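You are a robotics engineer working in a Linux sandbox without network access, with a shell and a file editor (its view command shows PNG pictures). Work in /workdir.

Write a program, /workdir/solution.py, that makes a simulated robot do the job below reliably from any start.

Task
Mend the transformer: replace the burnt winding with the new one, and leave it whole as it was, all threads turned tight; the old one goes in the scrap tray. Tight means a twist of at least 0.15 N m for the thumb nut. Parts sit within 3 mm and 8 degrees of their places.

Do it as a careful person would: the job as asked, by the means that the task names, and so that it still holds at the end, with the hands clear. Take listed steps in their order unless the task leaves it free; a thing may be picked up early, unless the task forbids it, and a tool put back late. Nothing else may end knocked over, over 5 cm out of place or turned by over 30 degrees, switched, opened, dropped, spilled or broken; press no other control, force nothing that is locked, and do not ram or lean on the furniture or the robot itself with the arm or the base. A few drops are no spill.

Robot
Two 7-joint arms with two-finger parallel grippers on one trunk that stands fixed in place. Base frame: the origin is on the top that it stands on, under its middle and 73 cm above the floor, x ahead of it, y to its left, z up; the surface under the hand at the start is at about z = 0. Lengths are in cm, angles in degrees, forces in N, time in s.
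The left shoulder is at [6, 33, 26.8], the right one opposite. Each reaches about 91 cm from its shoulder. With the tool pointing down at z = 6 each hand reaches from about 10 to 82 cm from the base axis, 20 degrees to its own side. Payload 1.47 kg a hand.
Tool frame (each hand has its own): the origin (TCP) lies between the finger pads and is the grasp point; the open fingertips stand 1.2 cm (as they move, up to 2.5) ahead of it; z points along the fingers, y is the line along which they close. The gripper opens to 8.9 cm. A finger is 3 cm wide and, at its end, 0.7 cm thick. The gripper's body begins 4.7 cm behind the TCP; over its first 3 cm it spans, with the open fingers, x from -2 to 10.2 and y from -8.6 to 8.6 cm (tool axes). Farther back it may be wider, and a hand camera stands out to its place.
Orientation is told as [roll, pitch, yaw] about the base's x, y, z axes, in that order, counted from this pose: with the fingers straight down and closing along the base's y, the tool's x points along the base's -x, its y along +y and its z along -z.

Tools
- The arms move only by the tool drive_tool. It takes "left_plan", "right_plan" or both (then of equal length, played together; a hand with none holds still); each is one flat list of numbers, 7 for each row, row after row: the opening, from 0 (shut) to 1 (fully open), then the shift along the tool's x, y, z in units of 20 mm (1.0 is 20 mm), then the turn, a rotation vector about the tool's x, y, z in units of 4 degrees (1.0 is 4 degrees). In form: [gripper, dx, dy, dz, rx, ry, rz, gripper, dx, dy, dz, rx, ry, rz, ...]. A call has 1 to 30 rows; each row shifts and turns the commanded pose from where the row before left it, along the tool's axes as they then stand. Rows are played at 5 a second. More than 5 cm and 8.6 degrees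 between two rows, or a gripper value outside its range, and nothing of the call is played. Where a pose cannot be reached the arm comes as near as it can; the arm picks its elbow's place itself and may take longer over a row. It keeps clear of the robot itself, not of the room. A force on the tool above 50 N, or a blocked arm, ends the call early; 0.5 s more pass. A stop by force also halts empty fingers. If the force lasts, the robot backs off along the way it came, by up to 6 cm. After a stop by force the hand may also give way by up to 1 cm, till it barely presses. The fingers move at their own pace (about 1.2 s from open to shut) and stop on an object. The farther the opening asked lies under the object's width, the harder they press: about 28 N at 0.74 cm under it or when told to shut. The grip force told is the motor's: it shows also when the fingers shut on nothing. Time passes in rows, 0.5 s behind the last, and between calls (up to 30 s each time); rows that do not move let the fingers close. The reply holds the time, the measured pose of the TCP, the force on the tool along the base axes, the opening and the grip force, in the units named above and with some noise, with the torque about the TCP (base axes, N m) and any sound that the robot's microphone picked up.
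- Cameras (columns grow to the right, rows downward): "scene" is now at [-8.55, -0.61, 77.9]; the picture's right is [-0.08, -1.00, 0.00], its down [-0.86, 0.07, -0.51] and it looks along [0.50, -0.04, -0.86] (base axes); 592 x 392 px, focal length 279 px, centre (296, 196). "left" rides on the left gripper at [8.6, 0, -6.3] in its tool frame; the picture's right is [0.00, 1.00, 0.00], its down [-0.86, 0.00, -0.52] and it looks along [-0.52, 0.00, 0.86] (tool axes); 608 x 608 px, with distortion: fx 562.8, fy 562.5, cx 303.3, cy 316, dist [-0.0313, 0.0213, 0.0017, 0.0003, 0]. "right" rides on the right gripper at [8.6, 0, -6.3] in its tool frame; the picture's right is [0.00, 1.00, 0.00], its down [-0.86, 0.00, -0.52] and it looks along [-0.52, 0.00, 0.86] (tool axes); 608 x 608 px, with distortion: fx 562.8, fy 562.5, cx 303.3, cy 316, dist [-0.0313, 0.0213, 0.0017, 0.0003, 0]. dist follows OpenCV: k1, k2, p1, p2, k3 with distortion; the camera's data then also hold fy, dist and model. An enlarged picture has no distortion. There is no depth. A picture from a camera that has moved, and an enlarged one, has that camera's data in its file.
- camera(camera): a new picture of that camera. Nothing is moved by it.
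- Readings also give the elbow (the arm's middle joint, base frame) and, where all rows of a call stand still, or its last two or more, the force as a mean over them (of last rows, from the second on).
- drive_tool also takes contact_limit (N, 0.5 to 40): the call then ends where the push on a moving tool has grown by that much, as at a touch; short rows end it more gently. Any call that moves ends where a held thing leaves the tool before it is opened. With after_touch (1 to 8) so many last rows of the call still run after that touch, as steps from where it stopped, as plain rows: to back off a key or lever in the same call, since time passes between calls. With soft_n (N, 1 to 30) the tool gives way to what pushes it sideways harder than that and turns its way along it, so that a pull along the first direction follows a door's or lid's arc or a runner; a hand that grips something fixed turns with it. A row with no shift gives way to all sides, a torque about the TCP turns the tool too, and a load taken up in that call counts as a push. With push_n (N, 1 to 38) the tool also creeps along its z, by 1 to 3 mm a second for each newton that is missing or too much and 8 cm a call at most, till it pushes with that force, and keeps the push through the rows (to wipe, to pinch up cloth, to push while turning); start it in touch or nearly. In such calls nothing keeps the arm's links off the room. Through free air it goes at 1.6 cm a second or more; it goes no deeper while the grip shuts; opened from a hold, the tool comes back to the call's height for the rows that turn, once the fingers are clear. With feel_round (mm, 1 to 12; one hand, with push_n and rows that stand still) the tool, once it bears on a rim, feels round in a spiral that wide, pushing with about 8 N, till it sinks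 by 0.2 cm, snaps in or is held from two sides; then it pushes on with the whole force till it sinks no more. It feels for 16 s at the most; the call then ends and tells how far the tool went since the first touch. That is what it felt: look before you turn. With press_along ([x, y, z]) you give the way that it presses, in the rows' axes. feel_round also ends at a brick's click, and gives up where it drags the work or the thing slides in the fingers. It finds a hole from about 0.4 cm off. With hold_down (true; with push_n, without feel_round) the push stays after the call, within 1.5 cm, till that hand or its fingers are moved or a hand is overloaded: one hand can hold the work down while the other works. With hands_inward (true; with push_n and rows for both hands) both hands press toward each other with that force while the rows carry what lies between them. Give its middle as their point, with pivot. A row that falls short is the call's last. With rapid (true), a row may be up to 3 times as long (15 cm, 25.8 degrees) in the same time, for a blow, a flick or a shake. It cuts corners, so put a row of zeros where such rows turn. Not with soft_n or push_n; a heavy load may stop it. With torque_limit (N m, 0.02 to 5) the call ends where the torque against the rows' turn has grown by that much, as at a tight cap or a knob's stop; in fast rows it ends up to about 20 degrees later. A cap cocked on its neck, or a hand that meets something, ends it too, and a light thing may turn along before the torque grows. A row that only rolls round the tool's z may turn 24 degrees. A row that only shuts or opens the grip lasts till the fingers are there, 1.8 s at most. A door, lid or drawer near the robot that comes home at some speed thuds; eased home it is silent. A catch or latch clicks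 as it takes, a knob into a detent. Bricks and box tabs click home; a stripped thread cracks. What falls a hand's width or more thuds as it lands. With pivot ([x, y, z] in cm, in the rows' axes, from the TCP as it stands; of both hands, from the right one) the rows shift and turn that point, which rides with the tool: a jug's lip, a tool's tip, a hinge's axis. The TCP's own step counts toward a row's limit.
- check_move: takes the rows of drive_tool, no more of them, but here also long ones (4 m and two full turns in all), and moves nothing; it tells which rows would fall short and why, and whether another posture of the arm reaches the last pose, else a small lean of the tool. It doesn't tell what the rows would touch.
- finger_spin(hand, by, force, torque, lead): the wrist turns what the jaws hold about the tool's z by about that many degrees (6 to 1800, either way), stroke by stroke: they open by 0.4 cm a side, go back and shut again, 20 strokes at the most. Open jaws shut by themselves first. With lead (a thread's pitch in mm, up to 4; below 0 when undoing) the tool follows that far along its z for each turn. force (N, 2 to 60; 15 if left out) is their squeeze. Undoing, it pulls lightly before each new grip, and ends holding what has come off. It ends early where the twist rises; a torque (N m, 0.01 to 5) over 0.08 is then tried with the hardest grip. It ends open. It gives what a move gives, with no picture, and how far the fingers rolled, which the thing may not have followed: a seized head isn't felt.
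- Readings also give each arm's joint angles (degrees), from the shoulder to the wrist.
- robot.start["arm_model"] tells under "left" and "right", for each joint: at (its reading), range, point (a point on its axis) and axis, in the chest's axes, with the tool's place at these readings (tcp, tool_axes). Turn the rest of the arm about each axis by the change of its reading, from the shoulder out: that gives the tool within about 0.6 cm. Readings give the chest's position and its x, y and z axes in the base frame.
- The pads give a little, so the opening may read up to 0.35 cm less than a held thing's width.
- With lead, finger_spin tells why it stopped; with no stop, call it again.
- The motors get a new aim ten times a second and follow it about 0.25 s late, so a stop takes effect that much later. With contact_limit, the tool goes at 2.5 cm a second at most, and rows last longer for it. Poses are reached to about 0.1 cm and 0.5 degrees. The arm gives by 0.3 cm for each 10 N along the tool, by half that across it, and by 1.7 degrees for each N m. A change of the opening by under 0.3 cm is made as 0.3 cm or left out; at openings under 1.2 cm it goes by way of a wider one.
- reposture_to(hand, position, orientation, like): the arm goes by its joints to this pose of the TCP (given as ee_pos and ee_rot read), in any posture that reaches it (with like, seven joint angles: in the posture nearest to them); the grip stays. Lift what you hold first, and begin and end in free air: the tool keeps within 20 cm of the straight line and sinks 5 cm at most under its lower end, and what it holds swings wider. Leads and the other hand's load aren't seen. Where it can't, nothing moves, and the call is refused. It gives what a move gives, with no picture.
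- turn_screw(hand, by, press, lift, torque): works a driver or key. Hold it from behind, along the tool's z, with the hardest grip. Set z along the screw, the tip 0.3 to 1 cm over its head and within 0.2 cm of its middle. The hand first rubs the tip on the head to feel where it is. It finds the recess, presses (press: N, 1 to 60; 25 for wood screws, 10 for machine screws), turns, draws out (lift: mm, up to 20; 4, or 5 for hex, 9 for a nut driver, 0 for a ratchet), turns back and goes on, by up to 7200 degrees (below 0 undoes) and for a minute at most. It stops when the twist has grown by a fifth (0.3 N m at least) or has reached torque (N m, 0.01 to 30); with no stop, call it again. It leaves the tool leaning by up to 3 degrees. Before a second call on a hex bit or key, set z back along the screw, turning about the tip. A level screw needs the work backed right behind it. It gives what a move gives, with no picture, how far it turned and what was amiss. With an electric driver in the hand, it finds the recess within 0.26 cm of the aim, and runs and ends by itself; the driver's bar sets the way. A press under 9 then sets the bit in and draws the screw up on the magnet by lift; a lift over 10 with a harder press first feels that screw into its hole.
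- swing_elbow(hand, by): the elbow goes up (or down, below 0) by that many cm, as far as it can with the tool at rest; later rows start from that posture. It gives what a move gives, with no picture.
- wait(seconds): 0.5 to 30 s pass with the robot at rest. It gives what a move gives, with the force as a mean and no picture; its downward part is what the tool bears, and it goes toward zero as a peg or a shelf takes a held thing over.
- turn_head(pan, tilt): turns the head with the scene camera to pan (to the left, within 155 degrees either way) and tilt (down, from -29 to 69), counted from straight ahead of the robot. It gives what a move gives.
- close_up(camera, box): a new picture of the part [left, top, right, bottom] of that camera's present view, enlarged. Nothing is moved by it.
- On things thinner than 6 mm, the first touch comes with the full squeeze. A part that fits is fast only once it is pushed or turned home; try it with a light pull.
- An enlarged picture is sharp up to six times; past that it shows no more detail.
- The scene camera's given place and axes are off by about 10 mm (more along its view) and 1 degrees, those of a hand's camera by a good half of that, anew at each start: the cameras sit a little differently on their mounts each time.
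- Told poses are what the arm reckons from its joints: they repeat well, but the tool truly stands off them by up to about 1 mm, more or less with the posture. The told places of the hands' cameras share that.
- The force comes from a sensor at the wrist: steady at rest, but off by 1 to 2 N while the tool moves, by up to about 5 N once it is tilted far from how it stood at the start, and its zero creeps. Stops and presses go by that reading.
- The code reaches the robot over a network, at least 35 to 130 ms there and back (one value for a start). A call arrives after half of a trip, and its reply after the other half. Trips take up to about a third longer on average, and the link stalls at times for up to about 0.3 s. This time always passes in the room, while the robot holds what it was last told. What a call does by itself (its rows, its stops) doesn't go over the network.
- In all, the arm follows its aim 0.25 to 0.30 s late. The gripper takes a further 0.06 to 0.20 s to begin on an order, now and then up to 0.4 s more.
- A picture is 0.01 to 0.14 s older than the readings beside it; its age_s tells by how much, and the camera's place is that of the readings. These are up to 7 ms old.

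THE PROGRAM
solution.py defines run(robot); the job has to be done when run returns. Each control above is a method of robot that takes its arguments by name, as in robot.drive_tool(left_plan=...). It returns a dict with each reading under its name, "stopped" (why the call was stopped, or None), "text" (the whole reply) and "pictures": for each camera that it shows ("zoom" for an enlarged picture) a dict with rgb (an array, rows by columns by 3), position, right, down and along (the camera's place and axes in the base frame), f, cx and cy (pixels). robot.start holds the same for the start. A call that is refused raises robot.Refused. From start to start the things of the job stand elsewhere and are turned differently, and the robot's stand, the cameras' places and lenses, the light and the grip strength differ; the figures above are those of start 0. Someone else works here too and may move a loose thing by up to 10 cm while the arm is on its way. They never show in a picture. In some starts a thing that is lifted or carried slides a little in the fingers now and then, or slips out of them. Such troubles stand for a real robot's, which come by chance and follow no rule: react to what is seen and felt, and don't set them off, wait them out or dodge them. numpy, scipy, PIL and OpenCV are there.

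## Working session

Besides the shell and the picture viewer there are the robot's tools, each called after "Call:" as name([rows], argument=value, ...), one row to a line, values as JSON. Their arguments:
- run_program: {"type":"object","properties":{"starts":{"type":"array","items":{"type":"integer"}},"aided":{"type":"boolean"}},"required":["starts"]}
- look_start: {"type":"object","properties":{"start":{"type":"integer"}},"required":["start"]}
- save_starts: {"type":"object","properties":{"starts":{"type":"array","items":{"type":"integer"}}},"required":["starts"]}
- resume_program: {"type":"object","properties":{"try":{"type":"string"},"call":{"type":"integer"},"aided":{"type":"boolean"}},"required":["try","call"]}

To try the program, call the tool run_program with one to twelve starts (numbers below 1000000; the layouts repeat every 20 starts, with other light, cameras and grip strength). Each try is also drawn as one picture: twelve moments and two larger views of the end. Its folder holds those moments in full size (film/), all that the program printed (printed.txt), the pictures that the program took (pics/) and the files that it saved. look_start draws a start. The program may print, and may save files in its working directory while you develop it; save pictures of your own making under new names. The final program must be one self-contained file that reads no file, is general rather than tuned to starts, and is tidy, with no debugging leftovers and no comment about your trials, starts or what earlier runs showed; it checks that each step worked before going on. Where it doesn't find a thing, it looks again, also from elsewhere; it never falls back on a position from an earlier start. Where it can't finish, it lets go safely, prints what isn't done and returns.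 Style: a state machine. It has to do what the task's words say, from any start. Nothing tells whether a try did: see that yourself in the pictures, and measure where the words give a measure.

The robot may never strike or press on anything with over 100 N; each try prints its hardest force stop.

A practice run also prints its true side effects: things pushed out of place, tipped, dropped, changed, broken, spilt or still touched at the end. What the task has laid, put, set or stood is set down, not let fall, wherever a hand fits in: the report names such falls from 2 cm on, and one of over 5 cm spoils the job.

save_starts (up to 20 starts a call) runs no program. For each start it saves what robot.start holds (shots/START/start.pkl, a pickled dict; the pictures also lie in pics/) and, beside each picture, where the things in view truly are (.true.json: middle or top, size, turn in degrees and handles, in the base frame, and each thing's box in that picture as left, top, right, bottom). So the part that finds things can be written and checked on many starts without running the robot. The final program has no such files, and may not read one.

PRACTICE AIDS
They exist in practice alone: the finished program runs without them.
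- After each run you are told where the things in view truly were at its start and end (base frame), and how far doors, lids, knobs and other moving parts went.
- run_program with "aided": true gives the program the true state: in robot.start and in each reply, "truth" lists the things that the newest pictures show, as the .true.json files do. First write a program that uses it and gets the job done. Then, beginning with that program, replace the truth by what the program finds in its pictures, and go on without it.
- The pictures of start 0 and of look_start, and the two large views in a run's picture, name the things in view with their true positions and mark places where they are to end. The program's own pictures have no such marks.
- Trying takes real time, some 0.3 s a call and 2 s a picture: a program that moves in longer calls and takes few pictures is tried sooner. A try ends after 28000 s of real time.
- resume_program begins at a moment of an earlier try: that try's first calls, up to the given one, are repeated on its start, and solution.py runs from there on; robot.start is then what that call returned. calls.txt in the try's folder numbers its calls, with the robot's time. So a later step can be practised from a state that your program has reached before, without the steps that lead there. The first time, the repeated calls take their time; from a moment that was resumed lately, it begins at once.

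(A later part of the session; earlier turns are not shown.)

Call:
run_program(starts=[14,16,4,7,18,19], aided=true)

```text
start 14: the program ran to its end; ended at 1182 s after 769 calls; force stops 0; side effects: none; picture: runs/028_start14/film.png
truly, at the start (base frame, cm): copper coil middle [20.8, 20.2, 5.1], turned -90.0 degrees; new winding middle [6.5, 11.6, 1.7], turned 142.0 degrees; red insulating collar middle [20.8, 15.8, 6.3], turned -90.0 degrees; upper ferrite core middle [20.8, 18.0, 6.8], turned -90.0 degrees; clamp bar middle [20.8, 18.0, 9.1], turned -90.0 degrees; thumb nut middle [20.8, 24.0, 10.3], turned -90.0 degrees; thumb nut middle [20.8, 12.0, 10.3], turned -90.0 degrees; burnt winding middle [20.8, 15.8, 5.1], turned -90.0 degrees; scrap top [19.2, -15.8, 0.4], turned -97.0 degrees; leaflet middle [46.8, 17.7, 13.3], turned -83.0 degrees; transformer frame middle [20.8, 18.0, 5.3], turned -90.0 degrees
truly, at the end (base frame, cm): copper coil middle [20.8, 20.2, 5.1], turned -90.0 degrees; new winding middle [20.8, 15.8, 5.1], turned 102.0 degrees; red insulating collar middle [20.8, 15.8, 6.3], turned -58.0 degrees; upper ferrite core middle [8.9, 15.1, 1.8], turned 90.0 degrees; clamp bar middle [31.0, -2.9, 0.5], turned -92.0 degrees; thumb nut middle [23.0, 3.1, 0.7], turned -105.0 degrees; thumb nut middle [14.9, 3.1, 0.7], turned -150.0 degrees; burnt winding middle [19.1, -15.9, 2.1], turned -66.0 degrees; scrap top [19.2, -15.8, 0.4], turned -97.0 degrees; scrap tray middle [19.2, -15.8, 1.3], turned -97.0 degrees; green valve middle [26.6, -37.0, 5.4], turned -45.0 degrees; red valve middle [20.0, -37.0, 4.6], turned -130.0 degrees; white top cap middle [20.8, -30.0, 0.9], turned 90.0 degrees; black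 valve middle [29.8, -43.0, 6.3], turned -105.0 degrees; red valve middle [23.3, -43.0, 4.6], turned -80.0 degrees; red valve middle [16.8, -43.0, 4.6], turned -65.0 degrees
set_down: the clamp bar slipped out
pick: the fingers did not get the collar
pick: the collar is not where it was
insert: the collar slipped out
set_down: the upper core slipped out
pick: the upper core slipped out
Not done: the upper core is not on the frame; the clamp bar is not on the frame; the first thumb nut is not on the frame; the second thumb nut is not on the frame; the first thumb nut is not known to be tight; the second thumb nut is not known to be tight

start 16: the program ran to its end; ended at 1047 s after 660 calls; force stops 0; side effects: none; picture: runs/028_start16/film.png
truly, at the start (base frame, cm): copper coil middle [30.8, -4.8, 5.1], turned -90.0 degrees; new winding middle [37.1, -23.1, 1.7], turned 86.0 degrees; red insulating collar middle [30.8, -9.2, 6.3], turned -90.0 degrees; upper ferrite core middle [30.8, -7.0, 6.8], turned -90.0 degrees; clamp bar middle [30.8, -7.0, 9.1], turned -90.0 degrees; thumb nut middle [30.8, -1.0, 10.3], turned -90.0 degrees; thumb nut middle [30.8, -13.0, 10.3], turned -90.0 degrees; burnt winding middle [30.8, -9.2, 5.1], turned -90.0 degrees; scrap top [19.5, -27.1, 0.4], turned -19.0 degrees; leaflet middle [56.8, 1.9, 13.3], turned -87.0 degrees; transformer frame middle [30.8, -7.0, 5.3], turned -90.0 degrees; valve stand middle [33.3, -65.0, 1.2], turned -90.0 degrees; scrap tray middle [19.5, -27.1, 1.3], turned -19.0 degrees
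truly, at the end (base frame, cm): copper coil middle [30.6, -4.8, 5.1], turned -90.0 degrees; new winding middle [30.7, -9.2, 5.1], turned 152.0 degrees; red insulating collar middle [30.6, -9.1, 6.3], turned -87.0 degrees; upper ferrite core middle [30.6, -7.0, 6.8], turned -90.0 degrees; clamp bar middle [30.7, -6.9, 9.1], turned -90.0 degrees; thumb nut middle [30.6, -1.0, 10.3], turned -168.0 degrees; thumb nut middle [30.6, -13.0, 10.3], turned -91.0 degrees; burnt winding middle [20.4, -27.4, 2.1], turned -166.0 degrees; scrap top [19.5, -27.1, 0.4], turned -19.0 degrees; transformer frame middle [30.6, -7.0, 5.3], turned -90.0 degrees; scrap tray middle [19.5, -27.1, 1.3], turned -19.0 degrees; leaflet middle [56.8, 1.9, 13.3], turned -87.0 degrees
set_down: the collar slipped out
pick: the burnt winding slipped out
insert: the collar slipped out

start 4: the program ran to its end; ended at 965 s after 627 calls; force stops 0; side effects: none; picture: runs/028_start4/film.png
truly, at the start (base frame, cm): copper coil middle [30.8, 5.2, 5.1], turned -90.0 degrees; new winding middle [11.7, -2.1, 1.7], turned 9.0 degrees; red insulating collar middle [30.8, 0.8, 6.3], turned -90.0 degrees; upper ferrite core middle [30.8, 3.0, 6.8], turned -90.0 degrees; clamp bar middle [30.8, 3.0, 9.1], turned -90.0 degrees; thumb nut middle [30.8, 9.0, 10.3], turned -90.0 degrees; thumb nut middle [30.8, -3.0, 10.3], turned -90.0 degrees; burnt winding middle [30.8, 0.8, 5.1], turned -90.0 degrees; scrap top [37.0, -15.1, 0.4], turned -113.0 degrees; scrap tray middle [37.0, -15.1, 1.3], turned -113.0 degrees; leaflet middle [58.6, -4.4, 13.3], turned -94.0 degrees; transformer frame middle [30.8, 3.0, 5.3], turned -90.0 degrees; white top cap middle [30.8, -45.0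, 0.9], turned 90.0 degrees; green valve middle [36.6, -52.0, 5.4], turned -45.0 degrees; red valve middle [30.0, -52.0, 4.6], turned -130.0 degrees; black valve middle [39.8, -58.0, 6.3], turned -105.0 degrees
truly, at the end (base frame, cm): copper coil middle [30.8, 5.1, 5.1], turned -89.0 degrees; new winding middle [30.8, 0.8, 5.1], turned 57.0 degrees; red insulating collar middle [30.8, 0.8, 6.3], turned 33.0 degrees; upper ferrite core middle [30.8, 3.0, 6.8], turned -90.0 degrees; clamp bar middle [30.8, 3.1, 9.1], turned -90.0 degrees; thumb nut middle [30.8, 9.0, 10.3], turned -101.0 degrees; thumb nut middle [30.8, -3.0, 10.3], turned -72.0 degrees; burnt winding middle [37.0, -15.1, 2.1], turned -82.0 degrees; scrap top [37.0, -15.1, 0.4], turned -113.0 degrees; scrap tray middle [37.0, -15.1, 1.3], turned -113.0 degrees; transformer frame middle [30.8, 3.0, 5.3], turned -90.0 degrees; leaflet middle [58.6, -4.4, 13.3], turned -94.0 degrees
set_down: the clamp bar slipped out
pick: the upper core slipped out
insert: the new winding slipped out

start 7: the program ran to its end; ended at 1039 s after 681 calls; force stops 0; side effects: none; picture: runs/028_start7/film.png
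truly, at the start (base frame, cm): copper coil middle [15.8, -4.8, 5.1], turned -90.0 degrees; new winding middle [-0.7, -15.0, 1.7], turned 103.0 degrees; red insulating collar middle [15.8, -9.2, 6.3], turned -90.0 degrees; upper ferrite core middle [15.8, -7.0, 6.8], turned -90.0 degrees; clamp bar middle [15.8, -7.0, 9.1], turned -90.0 degrees; thumb nut middle [15.8, -1.0, 10.3], turned -90.0 degrees; thumb nut middle [15.8, -13.0, 10.3], turned -90.0 degrees; burnt winding middle [15.8, -9.2, 5.1], turned -90.0 degrees; scrap top [24.0, -38.7, 0.4], turned -90.0 degrees; leaflet middle [40.0, 5.5, 13.3], turned -80.0 degrees; scrap tray middle [24.0, -38.7, 1.3], turned -90.0 degrees; transformer frame middle [15.8, -7.0, 5.3], turned -90.0 degrees; green valve middle [21.6, -62.0, 5.4], turned -45.0 degrees
truly, at the end (base frame, cm): copper coil middle [15.8, -4.8, 5.1], turned -90.0 degrees; new winding middle [15.8, -9.2, 5.1], turned 12.0 degrees; red insulating collar middle [15.8, -9.2, 6.3], turned -174.0 degrees; upper ferrite core middle [15.8, -7.0, 6.8], turned -90.0 degrees; clamp bar middle [15.8, -6.9, 9.1], turned -90.0 degrees; thumb nut middle [15.8, -1.0, 10.3], turned -82.0 degrees; thumb nut middle [15.7, -13.0, 10.3], turned -92.0 degrees; burnt winding middle [24.1, -40.2, 2.1], turned -59.0 degrees; scrap top [24.0, -38.7, 0.4], turned -90.0 degrees; transformer frame middle [15.7, -7.0, 5.3], turned -90.0 degrees; leaflet middle [40.0, 5.5, 13.3], turned -80.0 degrees; scrap tray middle [24.0, -38.7, 1.3], turned -90.0 degrees
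unscrew: no room to turn the second thumb nut
set_down: the second thumb nut slipped out
set_down: the clamp bar slipped out
insert: the collar slipped out

start 18: the program ran to its end; ended at 1171 s after 740 calls; force stops 0; side effects: none; picture: runs/028_start18/film.png
truly, at the start (base frame, cm): copper coil middle [25.8, 15.2, 5.1], turned -90.0 degrees; new winding middle [29.6, -4.3, 1.7], turned 67.0 degrees; red insulating collar middle [25.8, 10.8, 6.3], turned -90.0 degrees; upper ferrite core middle [25.8, 13.0, 6.8], turned -90.0 degrees; clamp bar middle [25.8, 13.0, 9.1], turned -90.0 degrees; thumb nut middle [25.8, 19.0, 10.3], turned -90.0 degrees; thumb nut middle [25.8, 7.0, 10.3], turned -90.0 degrees; burnt winding middle [25.8, 10.8, 5.1], turned -90.0 degrees; scrap top [29.0, -20.7, 0.4], turned -81.0 degrees; leaflet middle [45.4, 12.4, 13.3], turned -92.0 degrees; scrap tray middle [29.0, -20.7, 1.3], turned -81.0 degrees; transformer frame middle [25.8, 13.0, 5.3], turned -90.0 degrees
truly, at the end (base frame, cm): copper coil middle [25.8, 15.3, 5.1], turned -90.0 degrees; new winding middle [25.8, 10.8, 5.1], turned 21.0 degrees; red insulating collar middle [25.8, 10.9, 6.3], turned 17.0 degrees; upper ferrite core middle [25.8, 13.0, 6.8], turned -89.0 degrees; clamp bar middle [25.7, 13.1, 9.1], turned -90.0 degrees; thumb nut middle [25.8, 19.0, 10.3], turned 174.0 degrees; thumb nut middle [25.7, 7.0, 10.3], turned -79.0 degrees; burnt winding middle [29.0, -20.6, 2.1], turned -54.0 degrees; scrap top [29.0, -20.7, 0.4], turned -81.0 degrees; scrap tray middle [29.0, -20.7, 1.3], turned -81.0 degrees; white top cap middle [25.8, -35.0, 0.9], turned 90.0 degrees; green valve middle [31.6, -42.0, 5.4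], turned -45.0 degrees; red valve middle [25.0, -42.0, 4.6], turned -130.0 degrees; leaflet middle [45.4, 12.4, 13.3], turned -92.0 degrees; black valve middle [34.8, -48.0, 6.3], turned -105.0 degrees; red valve middle [28.3, -48.0, 4.6], turned -80.0 degrees
set_down: the second thumb nut slipped out
set_down: the collar slipped out
pick: the burnt winding slipped out

start 19: the program ran to its end; ended at 1778 s after 1108 calls; force stops 0; side effects: none; picture: runs/028_start19/film.png
truly, at the start (base frame, cm): copper coil middle [20.8, 5.2, 5.1], turned -90.0 degrees; new winding middle [25.3, -15.1, 1.7], turned -50.0 degrees; red insulating collar middle [20.8, 0.8, 6.3], turned -90.0 degrees; upper ferrite core middle [20.8, 3.0, 6.8], turned -90.0 degrees; clamp bar middle [20.8, 3.0, 9.1], turned -90.0 degrees; thumb nut middle [20.8, 9.0, 10.3], turned -90.0 degrees; thumb nut middle [20.8, -3.0, 10.3], turned -90.0 degrees; burnt winding middle [20.8, 0.8, 5.1], turned -90.0 degrees; scrap top [5.8, -16.4, 0.4], turned 47.0 degrees; leaflet middle [44.7, -1.3, 13.3], turned -87.0 degrees; transformer frame middle [20.8, 3.0, 5.3], turned -90.0 degrees; green valve middle [26.6, -52.0, 5.4], turned -45.0 degrees; black valve middle [29.8, -58.0, 6.3], turned -105.0 degrees
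truly, at the end (base frame, cm): copper coil middle [20.7, 5.2, 5.1], turned -89.0 degrees; new winding middle [20.8, 0.8, 5.1], turned -37.0 degrees; red insulating collar middle [20.7, 0.8, 6.3], turned -96.0 degrees; upper ferrite core middle [20.8, 3.1, 6.8], turned -89.0 degrees; clamp bar middle [20.8, 3.1, 9.1], turned -90.0 degrees; thumb nut middle [20.7, 9.0, 10.3], turned 154.0 degrees; thumb nut middle [20.7, -3.0, 10.3], turned -38.0 degrees; burnt winding middle [6.7, -15.6, 2.1], turned -101.0 degrees; scrap top [5.8, -16.4, 0.4], turned 47.0 degrees; leaflet middle [44.7, -1.3, 13.3], turned -87.0 degrees; transformer frame middle [20.7, 3.0, 5.3], turned -90.0 degrees; scrap tray middle [5.8, -16.4, 1.3], turned 47.0 degrees
set_down: the first thumb nut slipped out
pick: no way to the place for the first thumb nut
pick: the first thumb nut slipped out
pick: the first thumb nut slipped out
pick: no way to the place for the clamp bar
set_down: the clamp bar slipped out
pick: the upper core slipped out
```

```bash
cd /workdir; grep -nE '^(==|!!|@@)' runs/028_start14/log.txt | tail -60 | cut -c1-200; echo; grep -v check_move runs/028_start14/log.txt | tail -70 | sed -E 's/ J=\[[^]]*\]//; s/ M=\[[^]]*\]//' | cut -c1-260
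```

```text
470:== insert collar call=374 real=335
473:@@ drop ('collar', True)
478:!! setback the collar slipped out
479:== recover collar call=379 real=338
482:== search collar call=381 real=338
509:== pick collar call=405 real=357
519:== insert collar call=412 real=362
539:== pick upper core call=423 real=372
549:== set_down upper core call=430 real=377
552:@@ drop ('upper core', True)
557:!! setback the upper core slipped out
558:== recover upper core call=435 real=381
561:== search upper core call=437 real=382
576:== pick upper core call=449 real=393
586:== set_down upper core call=456 real=399
598:== pick upper core call=464 real=409
608:== set_down upper core call=471 real=413
619:== pick upper core call=478 real=421
629:== set_down upper core call=485 real=425
640:== pick upper core call=492 real=431
650:== set_down upper core call=499 real=434
661:== pick upper core call=506 real=439
671:== set_down upper core call=513 real=443
682:== pick upper core call=520 real=449
692:== set_down upper core call=527 real=453
703:== pick upper core call=534 real=458
713:== set_down upper core call=541 real=463
724:== pick upper core call=548 real=468
734:== set_down upper core call=555 real=472
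745:== pick upper core call=562 real=478
755:== set_down upper core call=569 real=482
766:== pick upper core call=576 real=487
777:!! setback the upper core slipped out
778:== recover upper core call=584 real=493
781:== search upper core call=586 real=493
796:== pick upper core call=598 real=508
807:== set_down upper core call=606 real=515
818:== pick upper core call=613 real=521
828:== set_down upper core call=620 real=525
839:== pick upper core call=627 real=531
849:== set_down upper core call=634 real=535
860:== pick upper core call=641 real=541
870:== set_down upper core call=648 real=545
881:== pick upper core call=655 real=550
891:== set_down upper core call=662 real=554
902:== pick upper core call=669 real=559
912:== set_down upper core call=676 real=563
923:== pick upper core call=683 real=568
933:== set_down upper core call=690 real=572
944:== pick upper core call=697 real=577
954:== set_down upper core call=704 real=581
965:== search upper core call=711 real=587
980:== pick upper core call=723 real=598
991:== set_down upper core call=731 real=605
1002:== pick upper core call=738 real=610
1012:== set_down upper core call=745 real=614
1023:== pick upper core call=752 real=619
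1033:== set_down upper core call=759 real=623
1044:== give_up upper core call=766 real=628
1045:== finish upper core call=766 real=628

719 D {right: 21} t=1103.1 p=[11.26,16.97,34.47] r=[0.3,7.9,-138.3] F=[-1.0,0.7,0.2] w=8.89 g=0.0 
720 camera v106_search
722 D {right: 19} t=1107.7 p=[11.38,13.13,34.41] r=[0.0,7.9,141.3] F=[-0.8,0.9,0.0] w=8.89 g=0.1 
723 camera v107_search
   # confirm True [0.77] transformer mid=[20.82,17.98,5.31] yaw=-89.9 lean=0.3 TRUE [20.8, 18.0, 5.3] yaw=-90.0 tilt=0 err=[0.02,-0.02,0.01]
   # candidates upper core 1.7s [0.84, 0.84, 0.41, 0.41, 0.1, 0.09] ['upper core mid=[8.90,15.02,1.77] yaw=90.2 lean=0.0 TRUE [8.9, 15.1, 1.8] yaw=90.0 tilt=0 err=[0.00,-0.08,-0.03]']
== pick upper core call=723 real=598
   # best 0.1s [8.90,15.02,4.35] [0.19,-0.00,0.00] w 6.15 play 1.3 cost 19 wrist -94 room 2.00
725 D {right: 30} t=1118.2 p=[9.03,14.9,10.71] r=[0.1,0.7,-14.2] F=[-0.4,0.4,0.3] w=7.49 g=0.0 
726 D {right: 6} t=1120.2 p=[8.91,15.04,8.88] r=[0.1,-0.1,0.0] F=[-0.5,0.6,0.5] w=7.49 g=0.1 
727 camera v108_pick
   # confirm True [0.81] upper core mid=[8.98,15.02,1.71] yaw=90.4 lean=0.3 TRUE [8.9, 15.1, 1.8] yaw=90.0 tilt=0 err=[0.08,-0.08,-0.09]
728 D {right: 2} t=1121.4 p=[9.01,15.03,8.87] r=[0.1,-0.1,0.5] F=[-0.6,0.5,0.3] w=7.49 g=0.1 
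729 D {right: 10, contact_limit: 6} t=1124.0 p=[9.02,15.01,4.28] r=[0.0,0.0,0.5] F=[-0.5,0.6,0.5] w=7.49 g=0.1 
730 D {right: 1} t=1125.9 p=[9.0,15.01,4.28] r=[0.1,-0.1,0.1] F=[-0.5,0.6,0.7] w=6.2 g=27.3 
731 D {right: 5} t=1127.5 p=[8.99,14.96,8.94] r=[0.0,-0.1,0.1] F=[-0.3,0.7,-0.7] w=6.2 g=27.5 
== set_down upper core call=731 real=605
   # best 0.3s [9.01,15.00,4.35] [0.06,0.33,0.05] w 6.15 play 1.3 cost 26 wrist -94 room 2.00
733 D {right: 6} t=1129.6 p=[9.08,15.06,9.0] r=[0.1,0.4,0.1] F=[-0.9,0.6,-0.8] w=6.2 g=27.6 
734 camera v109_set_down
   # grip True [0.67, 0.67] in_hand [-0.04,-0.05,4.48] tilt [-3.34,-0.23] upper core mid=[9.21,15.01,6.29] yaw=90.4 lean=3.8 TRUE [9.0, 15.1, 6.5] yaw=90.0 tilt=0 err=[0.21,-0.09,-0.21]
735 D {right: 2} t=1131.3 p=[8.68,15.08,9.1] r=[-0.3,-3.4,-0.4] F=[-0.7,1.2,-0.7] w=6.2 g=27.3 
736 D {right: 14, contact_limit: 3} t=1134.7 p=[8.71,15.1,4.33] r=[-0.3,-3.4,-0.4] F=[-1.0,0.8,0.7] w=6.2 g=27.6 stopped in row 14 (right hand): the force on the tool changed by as much as was asked; the commanded pose now lies on the row's line, as far along 
   # touch upper core above -0.14
737 D {right: 1} t=1135.8 p=[8.72,15.01,4.32] r=[-0.3,-3.4,-0.4] F=[-0.6,1.0,0.4] w=7.45 g=0.0 
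738 D {right: 3} t=1137.0 p=[8.64,15.0,6.44] r=[-0.3,-3.4,-0.5] F=[-0.7,0.9,0.1] w=7.45 g=0.1 
== pick upper core call=738 real=610
   # best 0.0s [9.02,15.03,4.35] [-0.07,-0.00,0.00] w 6.15 play 1.3 cost 19 wrist -94 room 2.00
740 D {right: 6} t=1139.0 p=[8.99,15.07,8.88] r=[0.0,0.0,0.0] F=[-0.4,0.7,0.4] w=7.45 g=0.1 
741 camera v110_pick
   # confirm True [0.8] upper core mid=[8.94,15.00,1.73] yaw=89.8 lean=0.4 TRUE [8.9, 15.0, 1.8] yaw=90.0 tilt=0 err=[0.04,0.00,-0.07]
742 D {right: 2} t=1140.2 p=[8.97,14.97,8.87] r=[0.0,0.0,0.0] F=[-0.7,0.8,0.4] w=7.45 g=0.1 
743 D {right: 10, contact_limit: 6} t=1142.8 p=[8.92,14.97,4.35] r=[0.0,0.0,0.0] F=[-0.5,0.8,0.2] w=7.45 g=0.2 
744 D {right: 1} t=1145.1 p=[8.9,14.97,4.37] r=[0.0,0.1,0.1] F=[-0.3,0.9,0.2] w=6.2 g=27.3 
745 D {right: 5} t=1146.7 p=[8.94,14.97,8.92] r=[0.0,0.0,0.1] F=[-0.5,0.9,-1.2] w=6.2 g=27.1 
== set_down upper core call=745 real=614
   # best 0.2s [9.01,15.00,4.35] [0.06,0.36,0.03] w 6.15 play 1.3 cost 26 wrist -94 room 2.00
747 D {right: 6} t=1148.8 p=[9.08,15.0,9.0] r=[0.1,0.5,0.1] F=[-0.6,0.7,-0.7] w=6.2 g=26.8 
748 camera v111_set_down
   # grip True [0.69, 0.61] in_hand [-0.02,-0.02,4.50] tilt [-3.53,-0.19] upper core mid=[9.18,14.98,6.27] yaw=90.1 lean=4.0 TRUE [9.0, 15.0, 6.4] yaw=90.0 tilt=0 err=[0.18,-0.02,-0.13]
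749 D {right: 2} t=1150.4 p=[8.72,15.02,9.11] r=[-0.4,-3.6,0.0] F=[-0.6,0.9,-1.0] w=6.2 g=27.9 
750 D {right: 14, contact_limit: 3} t=1153.8 p=[8.66,15.05,4.42] r=[-0.4,-3.5,0.0] F=[-0.8,0.6,0.6] w=6.2 g=27.8 stopped in row 14 (right hand): the force on the tool changed by as much as was asked; the commanded pose now lies on the row's line, as far along 
   # touch upper core above -0.07
751 D {right: 1} t=1154.9 p=[8.66,15.05,4.42] r=[-0.4,-3.5,0.0] F=[-0.7,0.7,0.5] w=7.45 g=0.0 
752 D {right: 3} t=1156.1 p=[8.71,15.04,6.37] r=[-0.3,-3.5,0.0] F=[-0.7,0.7,0.5] w=7.45 g=0.1 
== pick upper core call=752 real=619
   # best 0.1s [8.95,15.01,4.35] [-0.03,-0.00,0.00] w 6.15 play 1.3 cost 19 wrist -93 room 2.00
754 D {right: 6} t=1158.1 p=[8.93,15.05,8.93] r=[0.0,0.0,0.1] F=[-0.4,0.8,0.6] w=7.45 g=0.0 
755 camera v112_pick
   # confirm True [0.8] upper core mid=[8.98,15.04,1.72] yaw=90.1 lean=0.5 TRUE [8.9, 15.1, 1.8] yaw=90.0 tilt=0 err=[0.08,-0.06,-0.08]
756 D {right: 2} t=1159.3 p=[8.94,15.04,8.93] r=[0.0,-0.1,0.1] F=[-0.4,0.9,0.6] w=7.45 g=0.0 
757 D {right: 10, contact_limit: 6} t=1161.9 p=[8.95,15.01,4.34] r=[0.0,0.0,0.0] F=[-0.6,0.9,0.4] w=7.45 g=0.1 
758 D {right: 1} t=1163.6 p=[8.96,15.01,4.36] r=[0.0,0.0,0.1] F=[-0.5,0.7,0.6] w=6.2 g=27.9 
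759 D {right: 5} t=1165.2 p=[8.98,15.0,8.97] r=[0.0,0.0,0.0] F=[-0.5,0.8,-0.9] w=6.2 g=27.5 
== set_down upper core call=759 real=623
   # best 0.2s [9.01,15.00,4.35] [0.06,0.45,0.03] w 6.15 play 1.3 cost 26 wrist -94 room 2.00
761 D {right: 6} t=1167.3 p=[8.99,14.99,8.92] r=[0.0,0.5,0.1] F=[-0.3,0.5,-0.7] w=6.2 g=27.5 
762 camera v113_set_down
   # grip True [0.69, 0.69] in_hand [-0.00,-0.03,4.54] tilt [-3.60,-0.13] upper core mid=[9.08,14.95,6.16] yaw=90.0 lean=4.1 TRUE [8.9, 15.0, 6.3] yaw=90.0 tilt=0 err=[0.18,-0.05,-0.14]
763 D {right: 2} t=1169.0 p=[8.74,15.1,9.14] r=[-0.1,-3.7,0.0] F=[-0.7,1.2,-0.9] w=6.2 g=27.4 
764 D {right: 14, contact_limit: 3} t=1172.4 p=[8.71,15.1,4.38] r=[0.0,-3.6,0.0] F=[-0.8,1.4,0.3] w=6.2 g=27.5 stopped in row 14 (right hand): the force on the tool changed by as much as was asked; the commanded pose now lies on the row's line, as far along as
   # touch upper core above -0.15
765 D {right: 1} t=1173.6 p=[8.71,15.09,4.38] r=[0.0,-3.6,0.0] F=[-0.7,1.0,0.3] w=7.45 g=0.0 
766 D {right: 3} t=1174.7 p=[8.78,15.01,6.37] r=[0.0,-3.6,0.0] F=[-0.7,0.5,0.4] w=7.45 g=0.0 
== give_up upper core call=766 real=628
== finish upper core call=766 real=628
767 D {right: 1} t=1175.9 p=[8.78,15.0,6.36] r=[0.0,-3.6,0.0] F=[-0.8,0.5,0.4] w=8.74 g=0.0 
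768 D {right: 2} t=1176.9 p=[8.76,15.08,6.9] r=[0.0,-3.6,0.0] F=[-0.7,1.0,0.1] w=8.74 g=0.0 
769 D {right: 21} t=1181.7 p=[25.97,-15.9,36.05] r=[-0.1,12.0,-90.0] F=[-0.9,0.5,0.5] w=8.74 g=0.1 
end real 630 cpu 91 mem 383
```

```bash
cd /workdir; grep -nE '^(==|!!|@@)|# best' runs/028_start14/log.txt | sed -n 1,100p | cut -c1-170; sed -n 536,600p runs/028_start14/log.txt | sed -E 's/ J=\[[^]]*\]//; s/ M=\[[^]]*\]//' | cut -c1-260
```

```text
1:== stow  call=0 real=0
9:== survey  call=7 real=5
26:== calibrate  call=22 real=44
40:== search scrap tray call=34 real=61
55:== search new winding call=46 real=84
71:== unscrew second thumb nut call=58 real=96
93:   # best 0.0s [20.84,23.97,12.43] [120.40,-0.00,0.00] w 2.55 play 1.3 cost 0 wrist 135 room 1.62
172:== set_down second thumb nut call=154 real=166
174:   # best 0.3s [23.01,3.00,2.79] [-119.98,-0.10,-0.13] w 2.55 play 1.3 cost 25 wrist 5 room 2.00
183:== unscrew first thumb nut call=161 real=172
205:   # best 0.1s [20.86,11.93,12.42] [116.70,-0.00,0.00] w 2.55 play 1.3 cost 0 wrist 135 room 1.63
261:== set_down first thumb nut call=234 real=225
263:   # best 0.3s [15.01,3.00,2.79] [-74.94,0.06,-0.16] w 2.55 play 1.3 cost 25 wrist -29 room 2.00
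272:== pick clamp bar call=241 real=232
274:   # best 0.1s [20.79,17.93,11.30] [-89.94,-0.00,0.00] w 2.00 play 1.3 cost 0 wrist -16 room 2.00
284:== set_down clamp bar call=249 real=237
286:   # best 0.2s [31.00,-3.01,2.65] [-89.95,0.24,-0.01] w 2.00 play 1.3 cost 34 wrist -40 room 2.00
287:@@ drop ('clamp bar', False)
292:!! setback the clamp bar slipped out
293:== recover clamp bar call=254 real=240
296:== search clamp bar call=256 real=241
311:== pick upper core call=268 real=253
313:   # best 0.0s [20.81,17.93,9.97] [-89.87,-0.00,0.00] w 1.80 play 1.3 cost 0 wrist -16 room 2.00
323:== set_down upper core call=276 real=261
325:   # best 0.3s [21.01,-5.00,4.80] [-179.93,-0.26,-0.04] w 1.80 play 1.3 cost 38 wrist 62 room 2.00
334:== pick collar call=283 real=267
336:   # best 0.1s [20.85,15.74,8.33] [-89.93,-0.00,0.00] w 4.80 play 1.3 cost 0 wrist -17 room 2.00
346:== set_down collar call=291 real=273
348:   # best 0.7s [38.99,-15.00,2.44] [-149.97,0.22,0.13] w 4.80 play 1.3 cost 48 wrist -1 room 2.00
357:== pick burnt winding call=298 real=279
359:   # best 0.1s [20.86,15.75,6.53] [-119.97,-0.00,0.00] w 5.20 play 1.3 cost 0 wrist 13 room 0.96
369:== set_down burnt winding call=306 real=285
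371:   # best 0.1s [19.19,-15.88,3.62] [-96.64,1.00,0.49] w 5.20 play 1.3 cost 11 wrist -31 room 1.85
381:== pick new winding call=313 real=292
383:   # best 0.2s [6.50,11.53,3.13] [-80.70,-0.00,0.00] w 5.20 play 1.3 cost 19 wrist -10 room 2.00
391:== insert new winding call=320 real=296
393:   # best 0.1s [20.85,15.75,6.58] [-120.09,-0.13,-0.18] w 5.20 play 1.3 cost 0 wrist 13 room 0.96
411:== pick collar call=331 real=304
413:   # best 0.2s [39.02,-14.94,2.44] [-164.47,-0.00,0.00] w 4.80 play 1.3 cost 19 wrist 13 room 2.00
420:!! setback the fingers did not get the collar
421:== recover collar call=337 real=308
424:== pick collar call=339 real=309
426:   # best 0.1s [39.05,-14.95,2.56] [167.41,-0.00,-0.01] w 4.80 play 1.3 cost 19 wrist 41 room 2.00
430:!! setback the collar is not where it was
431:== recover collar call=342 real=311
433:== search collar call=343 real=311
460:== pick collar call=367 real=331
462:   # best 0.1s [34.27,-23.34,2.44] [110.39,-0.00,0.00] w 4.80 play 1.3 cost 19 wrist 88 room 2.00
470:== insert collar call=374 real=335
472:   # best 0.1s [20.89,15.77,8.37] [-90.07,0.08,-0.35] w 4.80 play 1.3 cost 0 wrist -17 room 2.00
473:@@ drop ('collar', True)
478:!! setback the collar slipped out
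479:== recover collar call=379 real=338
482:== search collar call=381 real=338
509:== pick collar call=405 real=357
511:   # best 0.1s [34.35,-15.88,2.70] [131.51,-0.00,1.82] w 4.80 play 1.3 cost 22 wrist 80 room 2.00
519:== insert collar call=412 real=362
521:   # best 0.2s [20.88,15.78,8.37] [-90.07,-0.02,-0.05] w 4.80 play 1.3 cost 0 wrist -17 room 2.00
539:== pick upper core call=423 real=372
541:   # best 0.1s [21.02,-4.95,4.35] [-89.75,-0.00,0.00] w 6.15 play 1.3 cost 19 wrist -28 room 2.00
549:== set_down upper core call=430 real=377
551:   # best 0.3s [8.99,15.00,4.35] [0.04,-0.30,0.13] w 6.15 play 1.3 cost 26 wrist -94 room 2.00
552:@@ drop ('upper core', True)
557:!! setback the upper core slipped out
558:== recover upper core call=435 real=381
561:== search upper core call=437 real=382
576:== pick upper core call=449 real=393
578:   # best 0.2s [8.66,17.25,4.35] [173.51,-0.00,0.00] w 6.15 play 1.3 cost 19 wrist 93 room 0.64
586:== set_down upper core call=456 real=399
588:   # best 0.5s [9.01,15.00,4.35] [0.03,0.25,0.04] w 6.15 play 1.3 cost 25 wrist -94 room 2.00
598:== pick upper core call=464 real=409
600:   # best 0.1s [9.02,15.03,4.35] [0.08,-0.00,0.00] w 6.15 play 1.3 cost 19 wrist -94 room 2.00
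608:== set_down upper core call=471 real=413
610:   # best 0.3s [9.01,15.00,4.35] [0.03,0.32,-0.00] w 6.15 play 1.3 cost 25 wrist -94 room 2.00
619:== pick upper core call=478 real=421
621:   # best 0.1s [9.07,15.02,4.35] [0.16,-0.00,0.00] w 6.15 play 1.3 cost 19 wrist -94 room 2.00
629:== set_down upper core call=485 real=425
631:   # best 0.3s [9.01,15.00,4.35] [0.03,0.31,0.02] w 6.15 play 1.3 cost 25 wrist -94 room 2.00
640:== pick upper core call=492 real=431
642:   # best 0.1s [8.99,14.99,4.35] [-0.11,-0.00,0.00] w 6.15 play 1.3 cost 19 wrist -93 room 2.00
650:== set_down upper core call=499 real=434
652:   # best 0.3s [9.01,15.00,4.35] [0.03,0.33,0.04] w 6.15 play 1.3 cost 26 wrist -94 room 2.00
661:== pick upper core call=506 real=439
663:   # best 0.1s [9.02,14.99,4.35] [-0.02,-0.00,0.00] w 6.15 play 1.3 cost 19 wrist -94 room 2.00
671:== set_down upper core call=513 real=443
673:   # best 0.3s [9.01,15.00,4.35] [0.03,0.35,0.01] w 6.15 play 1.3 cost 26 wrist -94 room 2.00
682:== pick upper core call=520 real=449
684:   # best 0.1s [8.97,15.08,4.35] [-0.06,-0.00,0.00] w 6.15 play 1.3 cost 19 wrist -93 room 2.00
692:== set_down upper core call=527 real=453
694:   # best 0.3s [9.01,15.00,4.35] [0.03,0.37,0.01] w 6.15 play 1.3 cost 26 wrist -94 room 2.00
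703:== pick upper core call=534 real=458
705:   # best 0.1s [9.04,15.04,4.35] [0.26,-0.00,0.00] w 6.15 play 1.3 cost 19 wrist -94 room 2.00
713:== set_down upper core call=541 real=463
715:   # best 0.3s [9.01,15.00,4.35] [0.03,0.34,0.01] w 6.15 play 1.3 cost 26 wrist -94 room 2.00
724:== pick upper core call=548 real=468
726:   # best 0.1s [8.97,15.03,4.35] [-0.11,-0.00,0.00] w 6.15 play 1.3 cost 19 wrist -93 room 2.00
734:== set_down upper core call=555 real=472
736:   # best 0.3s [9.01,15.00,4.35] [0.03,0.35,-0.02] w 6.15 play 1.3 cost 26 wrist -94 room 2.00
745:== pick upper core call=562 real=478
747:   # best 0.1s [9.02,15.04,4.35] [0.15,-0.00,0.00] w 6.15 play 1.3 cost 19 wrist -94 room 2.00
423 camera v059_insert
   # confirm True [0.78] transformer mid=[20.86,17.96,5.32] yaw=-90.0 lean=0.1 TRUE [20.8, 18.0, 5.3] yaw=-90.0 tilt=0 err=[0.06,-0.04,0.02]
   # seated [0.78, 0.92] collar mid=[20.85,15.77,6.36] yaw=-90.1 lean=0.3 TRUE [20.8, 15.8, 6.3] yaw=-58.0 tilt=180 err=[0.05,-0.03,0.06]
== pick upper core call=423 real=372
424 check_move {right: 14}  every row is in reach
   # best 0.1s [21.02,-4.95,4.35] [-89.75,-0.00,0.00] w 6.15 play 1.3 cost 19 wrist -28 room 2.00
425 D {right: 12} t=675.8 p=[20.92,-4.9,8.94] r=[-0.2,0.0,-89.5] F=[-0.3,0.8,0.7] w=7.49 g=0.1 
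426 camera v060_pick
   # confirm True [0.78] upper core mid=[21.13,-4.99,1.78] yaw=179.6 lean=0.3 TRUE [21.1, -4.9, 1.8] yaw=180.0 tilt=0 err=[0.03,-0.09,-0.02]
427 D {right: 2} t=677.1 p=[21.14,-5.02,8.96] r=[-0.2,0.0,-90.5] F=[-0.1,0.6,0.7] w=7.49 g=0.0 
428 D {right: 10, contact_limit: 6} t=679.7 p=[21.12,-5.02,4.37] r=[0.2,-0.1,-90.5] F=[-0.4,0.5,0.4] w=7.49 g=0.0 
429 D {right: 1} t=681.6 p=[21.13,-5.01,4.37] r=[0.2,-0.2,-90.6] F=[-0.1,0.9,0.9] w=6.2 g=27.3 
430 D {right: 5} t=683.2 p=[21.14,-4.99,8.94] r=[0.2,-0.2,-90.6] F=[-0.2,0.6,-0.3] w=6.2 g=27.3 
== set_down upper core call=430 real=377
431 check_move {right: 22}  every row is in reach
   # best 0.3s [8.99,15.00,4.35] [0.04,-0.30,0.13] w 6.15 play 1.3 cost 26 wrist -94 room 2.00
@@ drop ('upper core', True)
432 D {right: 20} t=688.4 p=[8.99,15.0,8.93] r=[0.3,-0.3,-0.1] F=[-0.5,0.7,0.8] w=7.25 g=0.0 
433 D {right: 2} t=689.4 p=[8.99,15.0,8.93] r=[0.3,-0.3,-0.1] F=[-0.4,0.7,0.9] w=7.25 g=0.0 
434 D {right: 1} t=691.1 p=[8.99,15.0,8.93] r=[0.3,-0.3,-0.1] F=[-0.4,0.7,0.9] w=0.0 g=23.3 
435 wait {seconds: 1.5} t=693.2 p=[8.99,15.0,8.93] r=[0.3,-0.3,-0.1] F=[-0.4,0.8,0.8] w=0.0 g=22.3 
!! setback the upper core slipped out
== recover upper core call=435 real=381
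436 D {right: 1} t=694.6 p=[8.99,15.0,8.92] r=[0.3,-0.4,-0.1] F=[-0.4,0.6,0.8] w=3.28 g=0.1 
437 D {right: 2} t=695.6 p=[8.99,15.01,9.42] r=[0.3,-0.3,-0.1] F=[-0.3,0.9,0.5] w=3.28 g=0.1 
== search upper core call=437 real=382
438 check_move {right: 13}  every row is in reach
439 D {right: 13} t=699.7 p=[6.49,13.43,34.43] r=[0.1,7.9,31.5] F=[0.0,0.8,0.5] w=8.85 g=0.0 
440 camera v061_search
441 check_move {right: 19}  every row is in reach
442 D {right: 19} t=704.4 p=[7.06,17.3,34.41] r=[-0.2,8.1,-48.7] F=[-0.1,0.8,0.4] w=8.85 g=0.1 
443 camera v062_search
444 check_move {right: 21}  every row is in reach
445 D {right: 21} t=709.5 p=[11.23,16.97,34.38] r=[0.0,8.0,-138.5] F=[-0.9,0.7,0.8] w=8.85 g=0.0 
446 camera v063_search
447 check_move {right: 19}  every row is in reach
448 D {right: 19} t=714.2 p=[11.37,13.12,34.46] r=[0.0,8.0,141.5] F=[-0.2,0.8,0.5] w=8.85 g=0.0 
449 camera v064_search
   # confirm True [0.77] transformer mid=[20.81,17.97,5.35] yaw=-90.0 lean=0.3 TRUE [20.8, 18.0, 5.3] yaw=-90.0 tilt=0 err=[0.01,-0.03,0.05]
   # candidates upper core 1.7s [0.82, 0.82, 0.82, 0.81, 0.1, 0.09] ['upper core mid=[8.66,17.25,1.77] yaw=83.5 lean=0.0 TRUE [8.6, 17.3, 1.8] yaw=-97.0 tilt=0 err=[0.06,-0.05,-0.03]']
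== pick upper core call=449 real=393
450 check_move {right: 16}  every row is in reach
   # best 0.2s [8.66,17.25,4.35] [173.51,-0.00,0.00] w 6.15 play 1.3 cost 19 wrist 93 room 0.64
451 D {right: 12} t=721.2 p=[8.68,17.2,8.89] r=[0.1,0.0,173.6] F=[-0.5,0.6,0.5] w=7.45 g=0.0 
452 camera v065_pick
   # confirm True [0.81] upper core mid=[8.64,17.22,1.78] yaw=83.7 lean=0.3 TRUE [8.6, 17.3, 1.8] yaw=-97.0 tilt=0 err=[0.04,-0.08,-0.02]
453 D {right: 2} t=722.5 p=[8.67,17.2,8.91] r=[0.0,0.0,173.6] F=[-0.3,0.8,0.4] w=7.45 g=0.0 
454 D {right: 10, contact_limit: 6} t=725.1 p=[8.63,17.21,4.38] r=[0.0,0.0,173.6] F=[-0.2,0.8,0.3] w=7.45 g=0.0 
455 D {right: 1} t=727.0 p=[8.63,17.19,4.37] r=[0.1,0.0,173.6] F=[-0.2,0.6,0.5] w=6.2 g=27.3 
456 D {right: 5} t=728.6 p=[8.72,17.14,8.92] r=[0.1,0.0,173.6] F=[-0.3,0.5,-0.9] w=6.2 g=27.5 
== set_down upper core call=456 real=399
457 check_move {right: 30}  every row is in reach
   # best 0.5s [9.01,15.00,4.35] [0.03,0.25,0.04] w 6.15 play 1.3 cost 25 wrist -94 room 2.00
458 D {right: 30} t=736.0 p=[8.92,15.42,25.02] r=[0.1,0.0,-31.4] F=[0.2,1.0,-0.8] w=6.2 g=27.4 
459 D {right: 12} t=739.0 p=[9.02,14.92,8.91] r=[0.0,0.4,0.2] F=[0.0,0.7,-0.7] w=6.2 g=27.4 
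460 camera v066_set_down
   # grip True [0.69, 0.69] in_hand [-0.14,0.01,4.46] tilt [-3.37,-0.11] upper core mid=[9.25,14.93,6.22] yaw=-89.8 lean=3.8 TRUE [9.0, 15.0, 6.3] yaw=90.0 tilt=0 err=[0.25,-0.07,-0.08]
461 D {right: 2} t=740.6 p=[8.54,15.07,9.0] r=[0.1,-3.3,0.1] F=[-0.3,0.7,-0.6] w=6.2 g=26.9 
462 D {right: 14, contact_limit: 3} t=744.0 p=[8.62,15.02,4.42] r=[0.1,-3.2,0.1] F=[-0.6,0.9,0.7] w=6.2 g=27.5 stopped in row 14 (right hand): the force on the tool changed by as much as was asked; the commanded pose now lies on the row's line, as far along as
   # touch upper core above -0.02
463 D {right: 1} t=745.2 p=[8.62,15.02,4.41] r=[0.1,-3.2,0.1] F=[-0.4,0.8,0.2] w=7.45 g=0.1 
464 D {right: 3} t=746.4 p=[8.64,15.0,6.3] r=[0.1,-3.2,0.1] F=[-0.2,0.7,0.5] w=7.45 g=0.0 
== pick upper core call=464 real=409
465 check_move {right: 8}  every row is in reach
   # best 0.1s [9.02,15.03,4.35] [0.08,-0.00,0.00] w 6.15 play 1.3 cost 19 wrist -94 room 2.00
```

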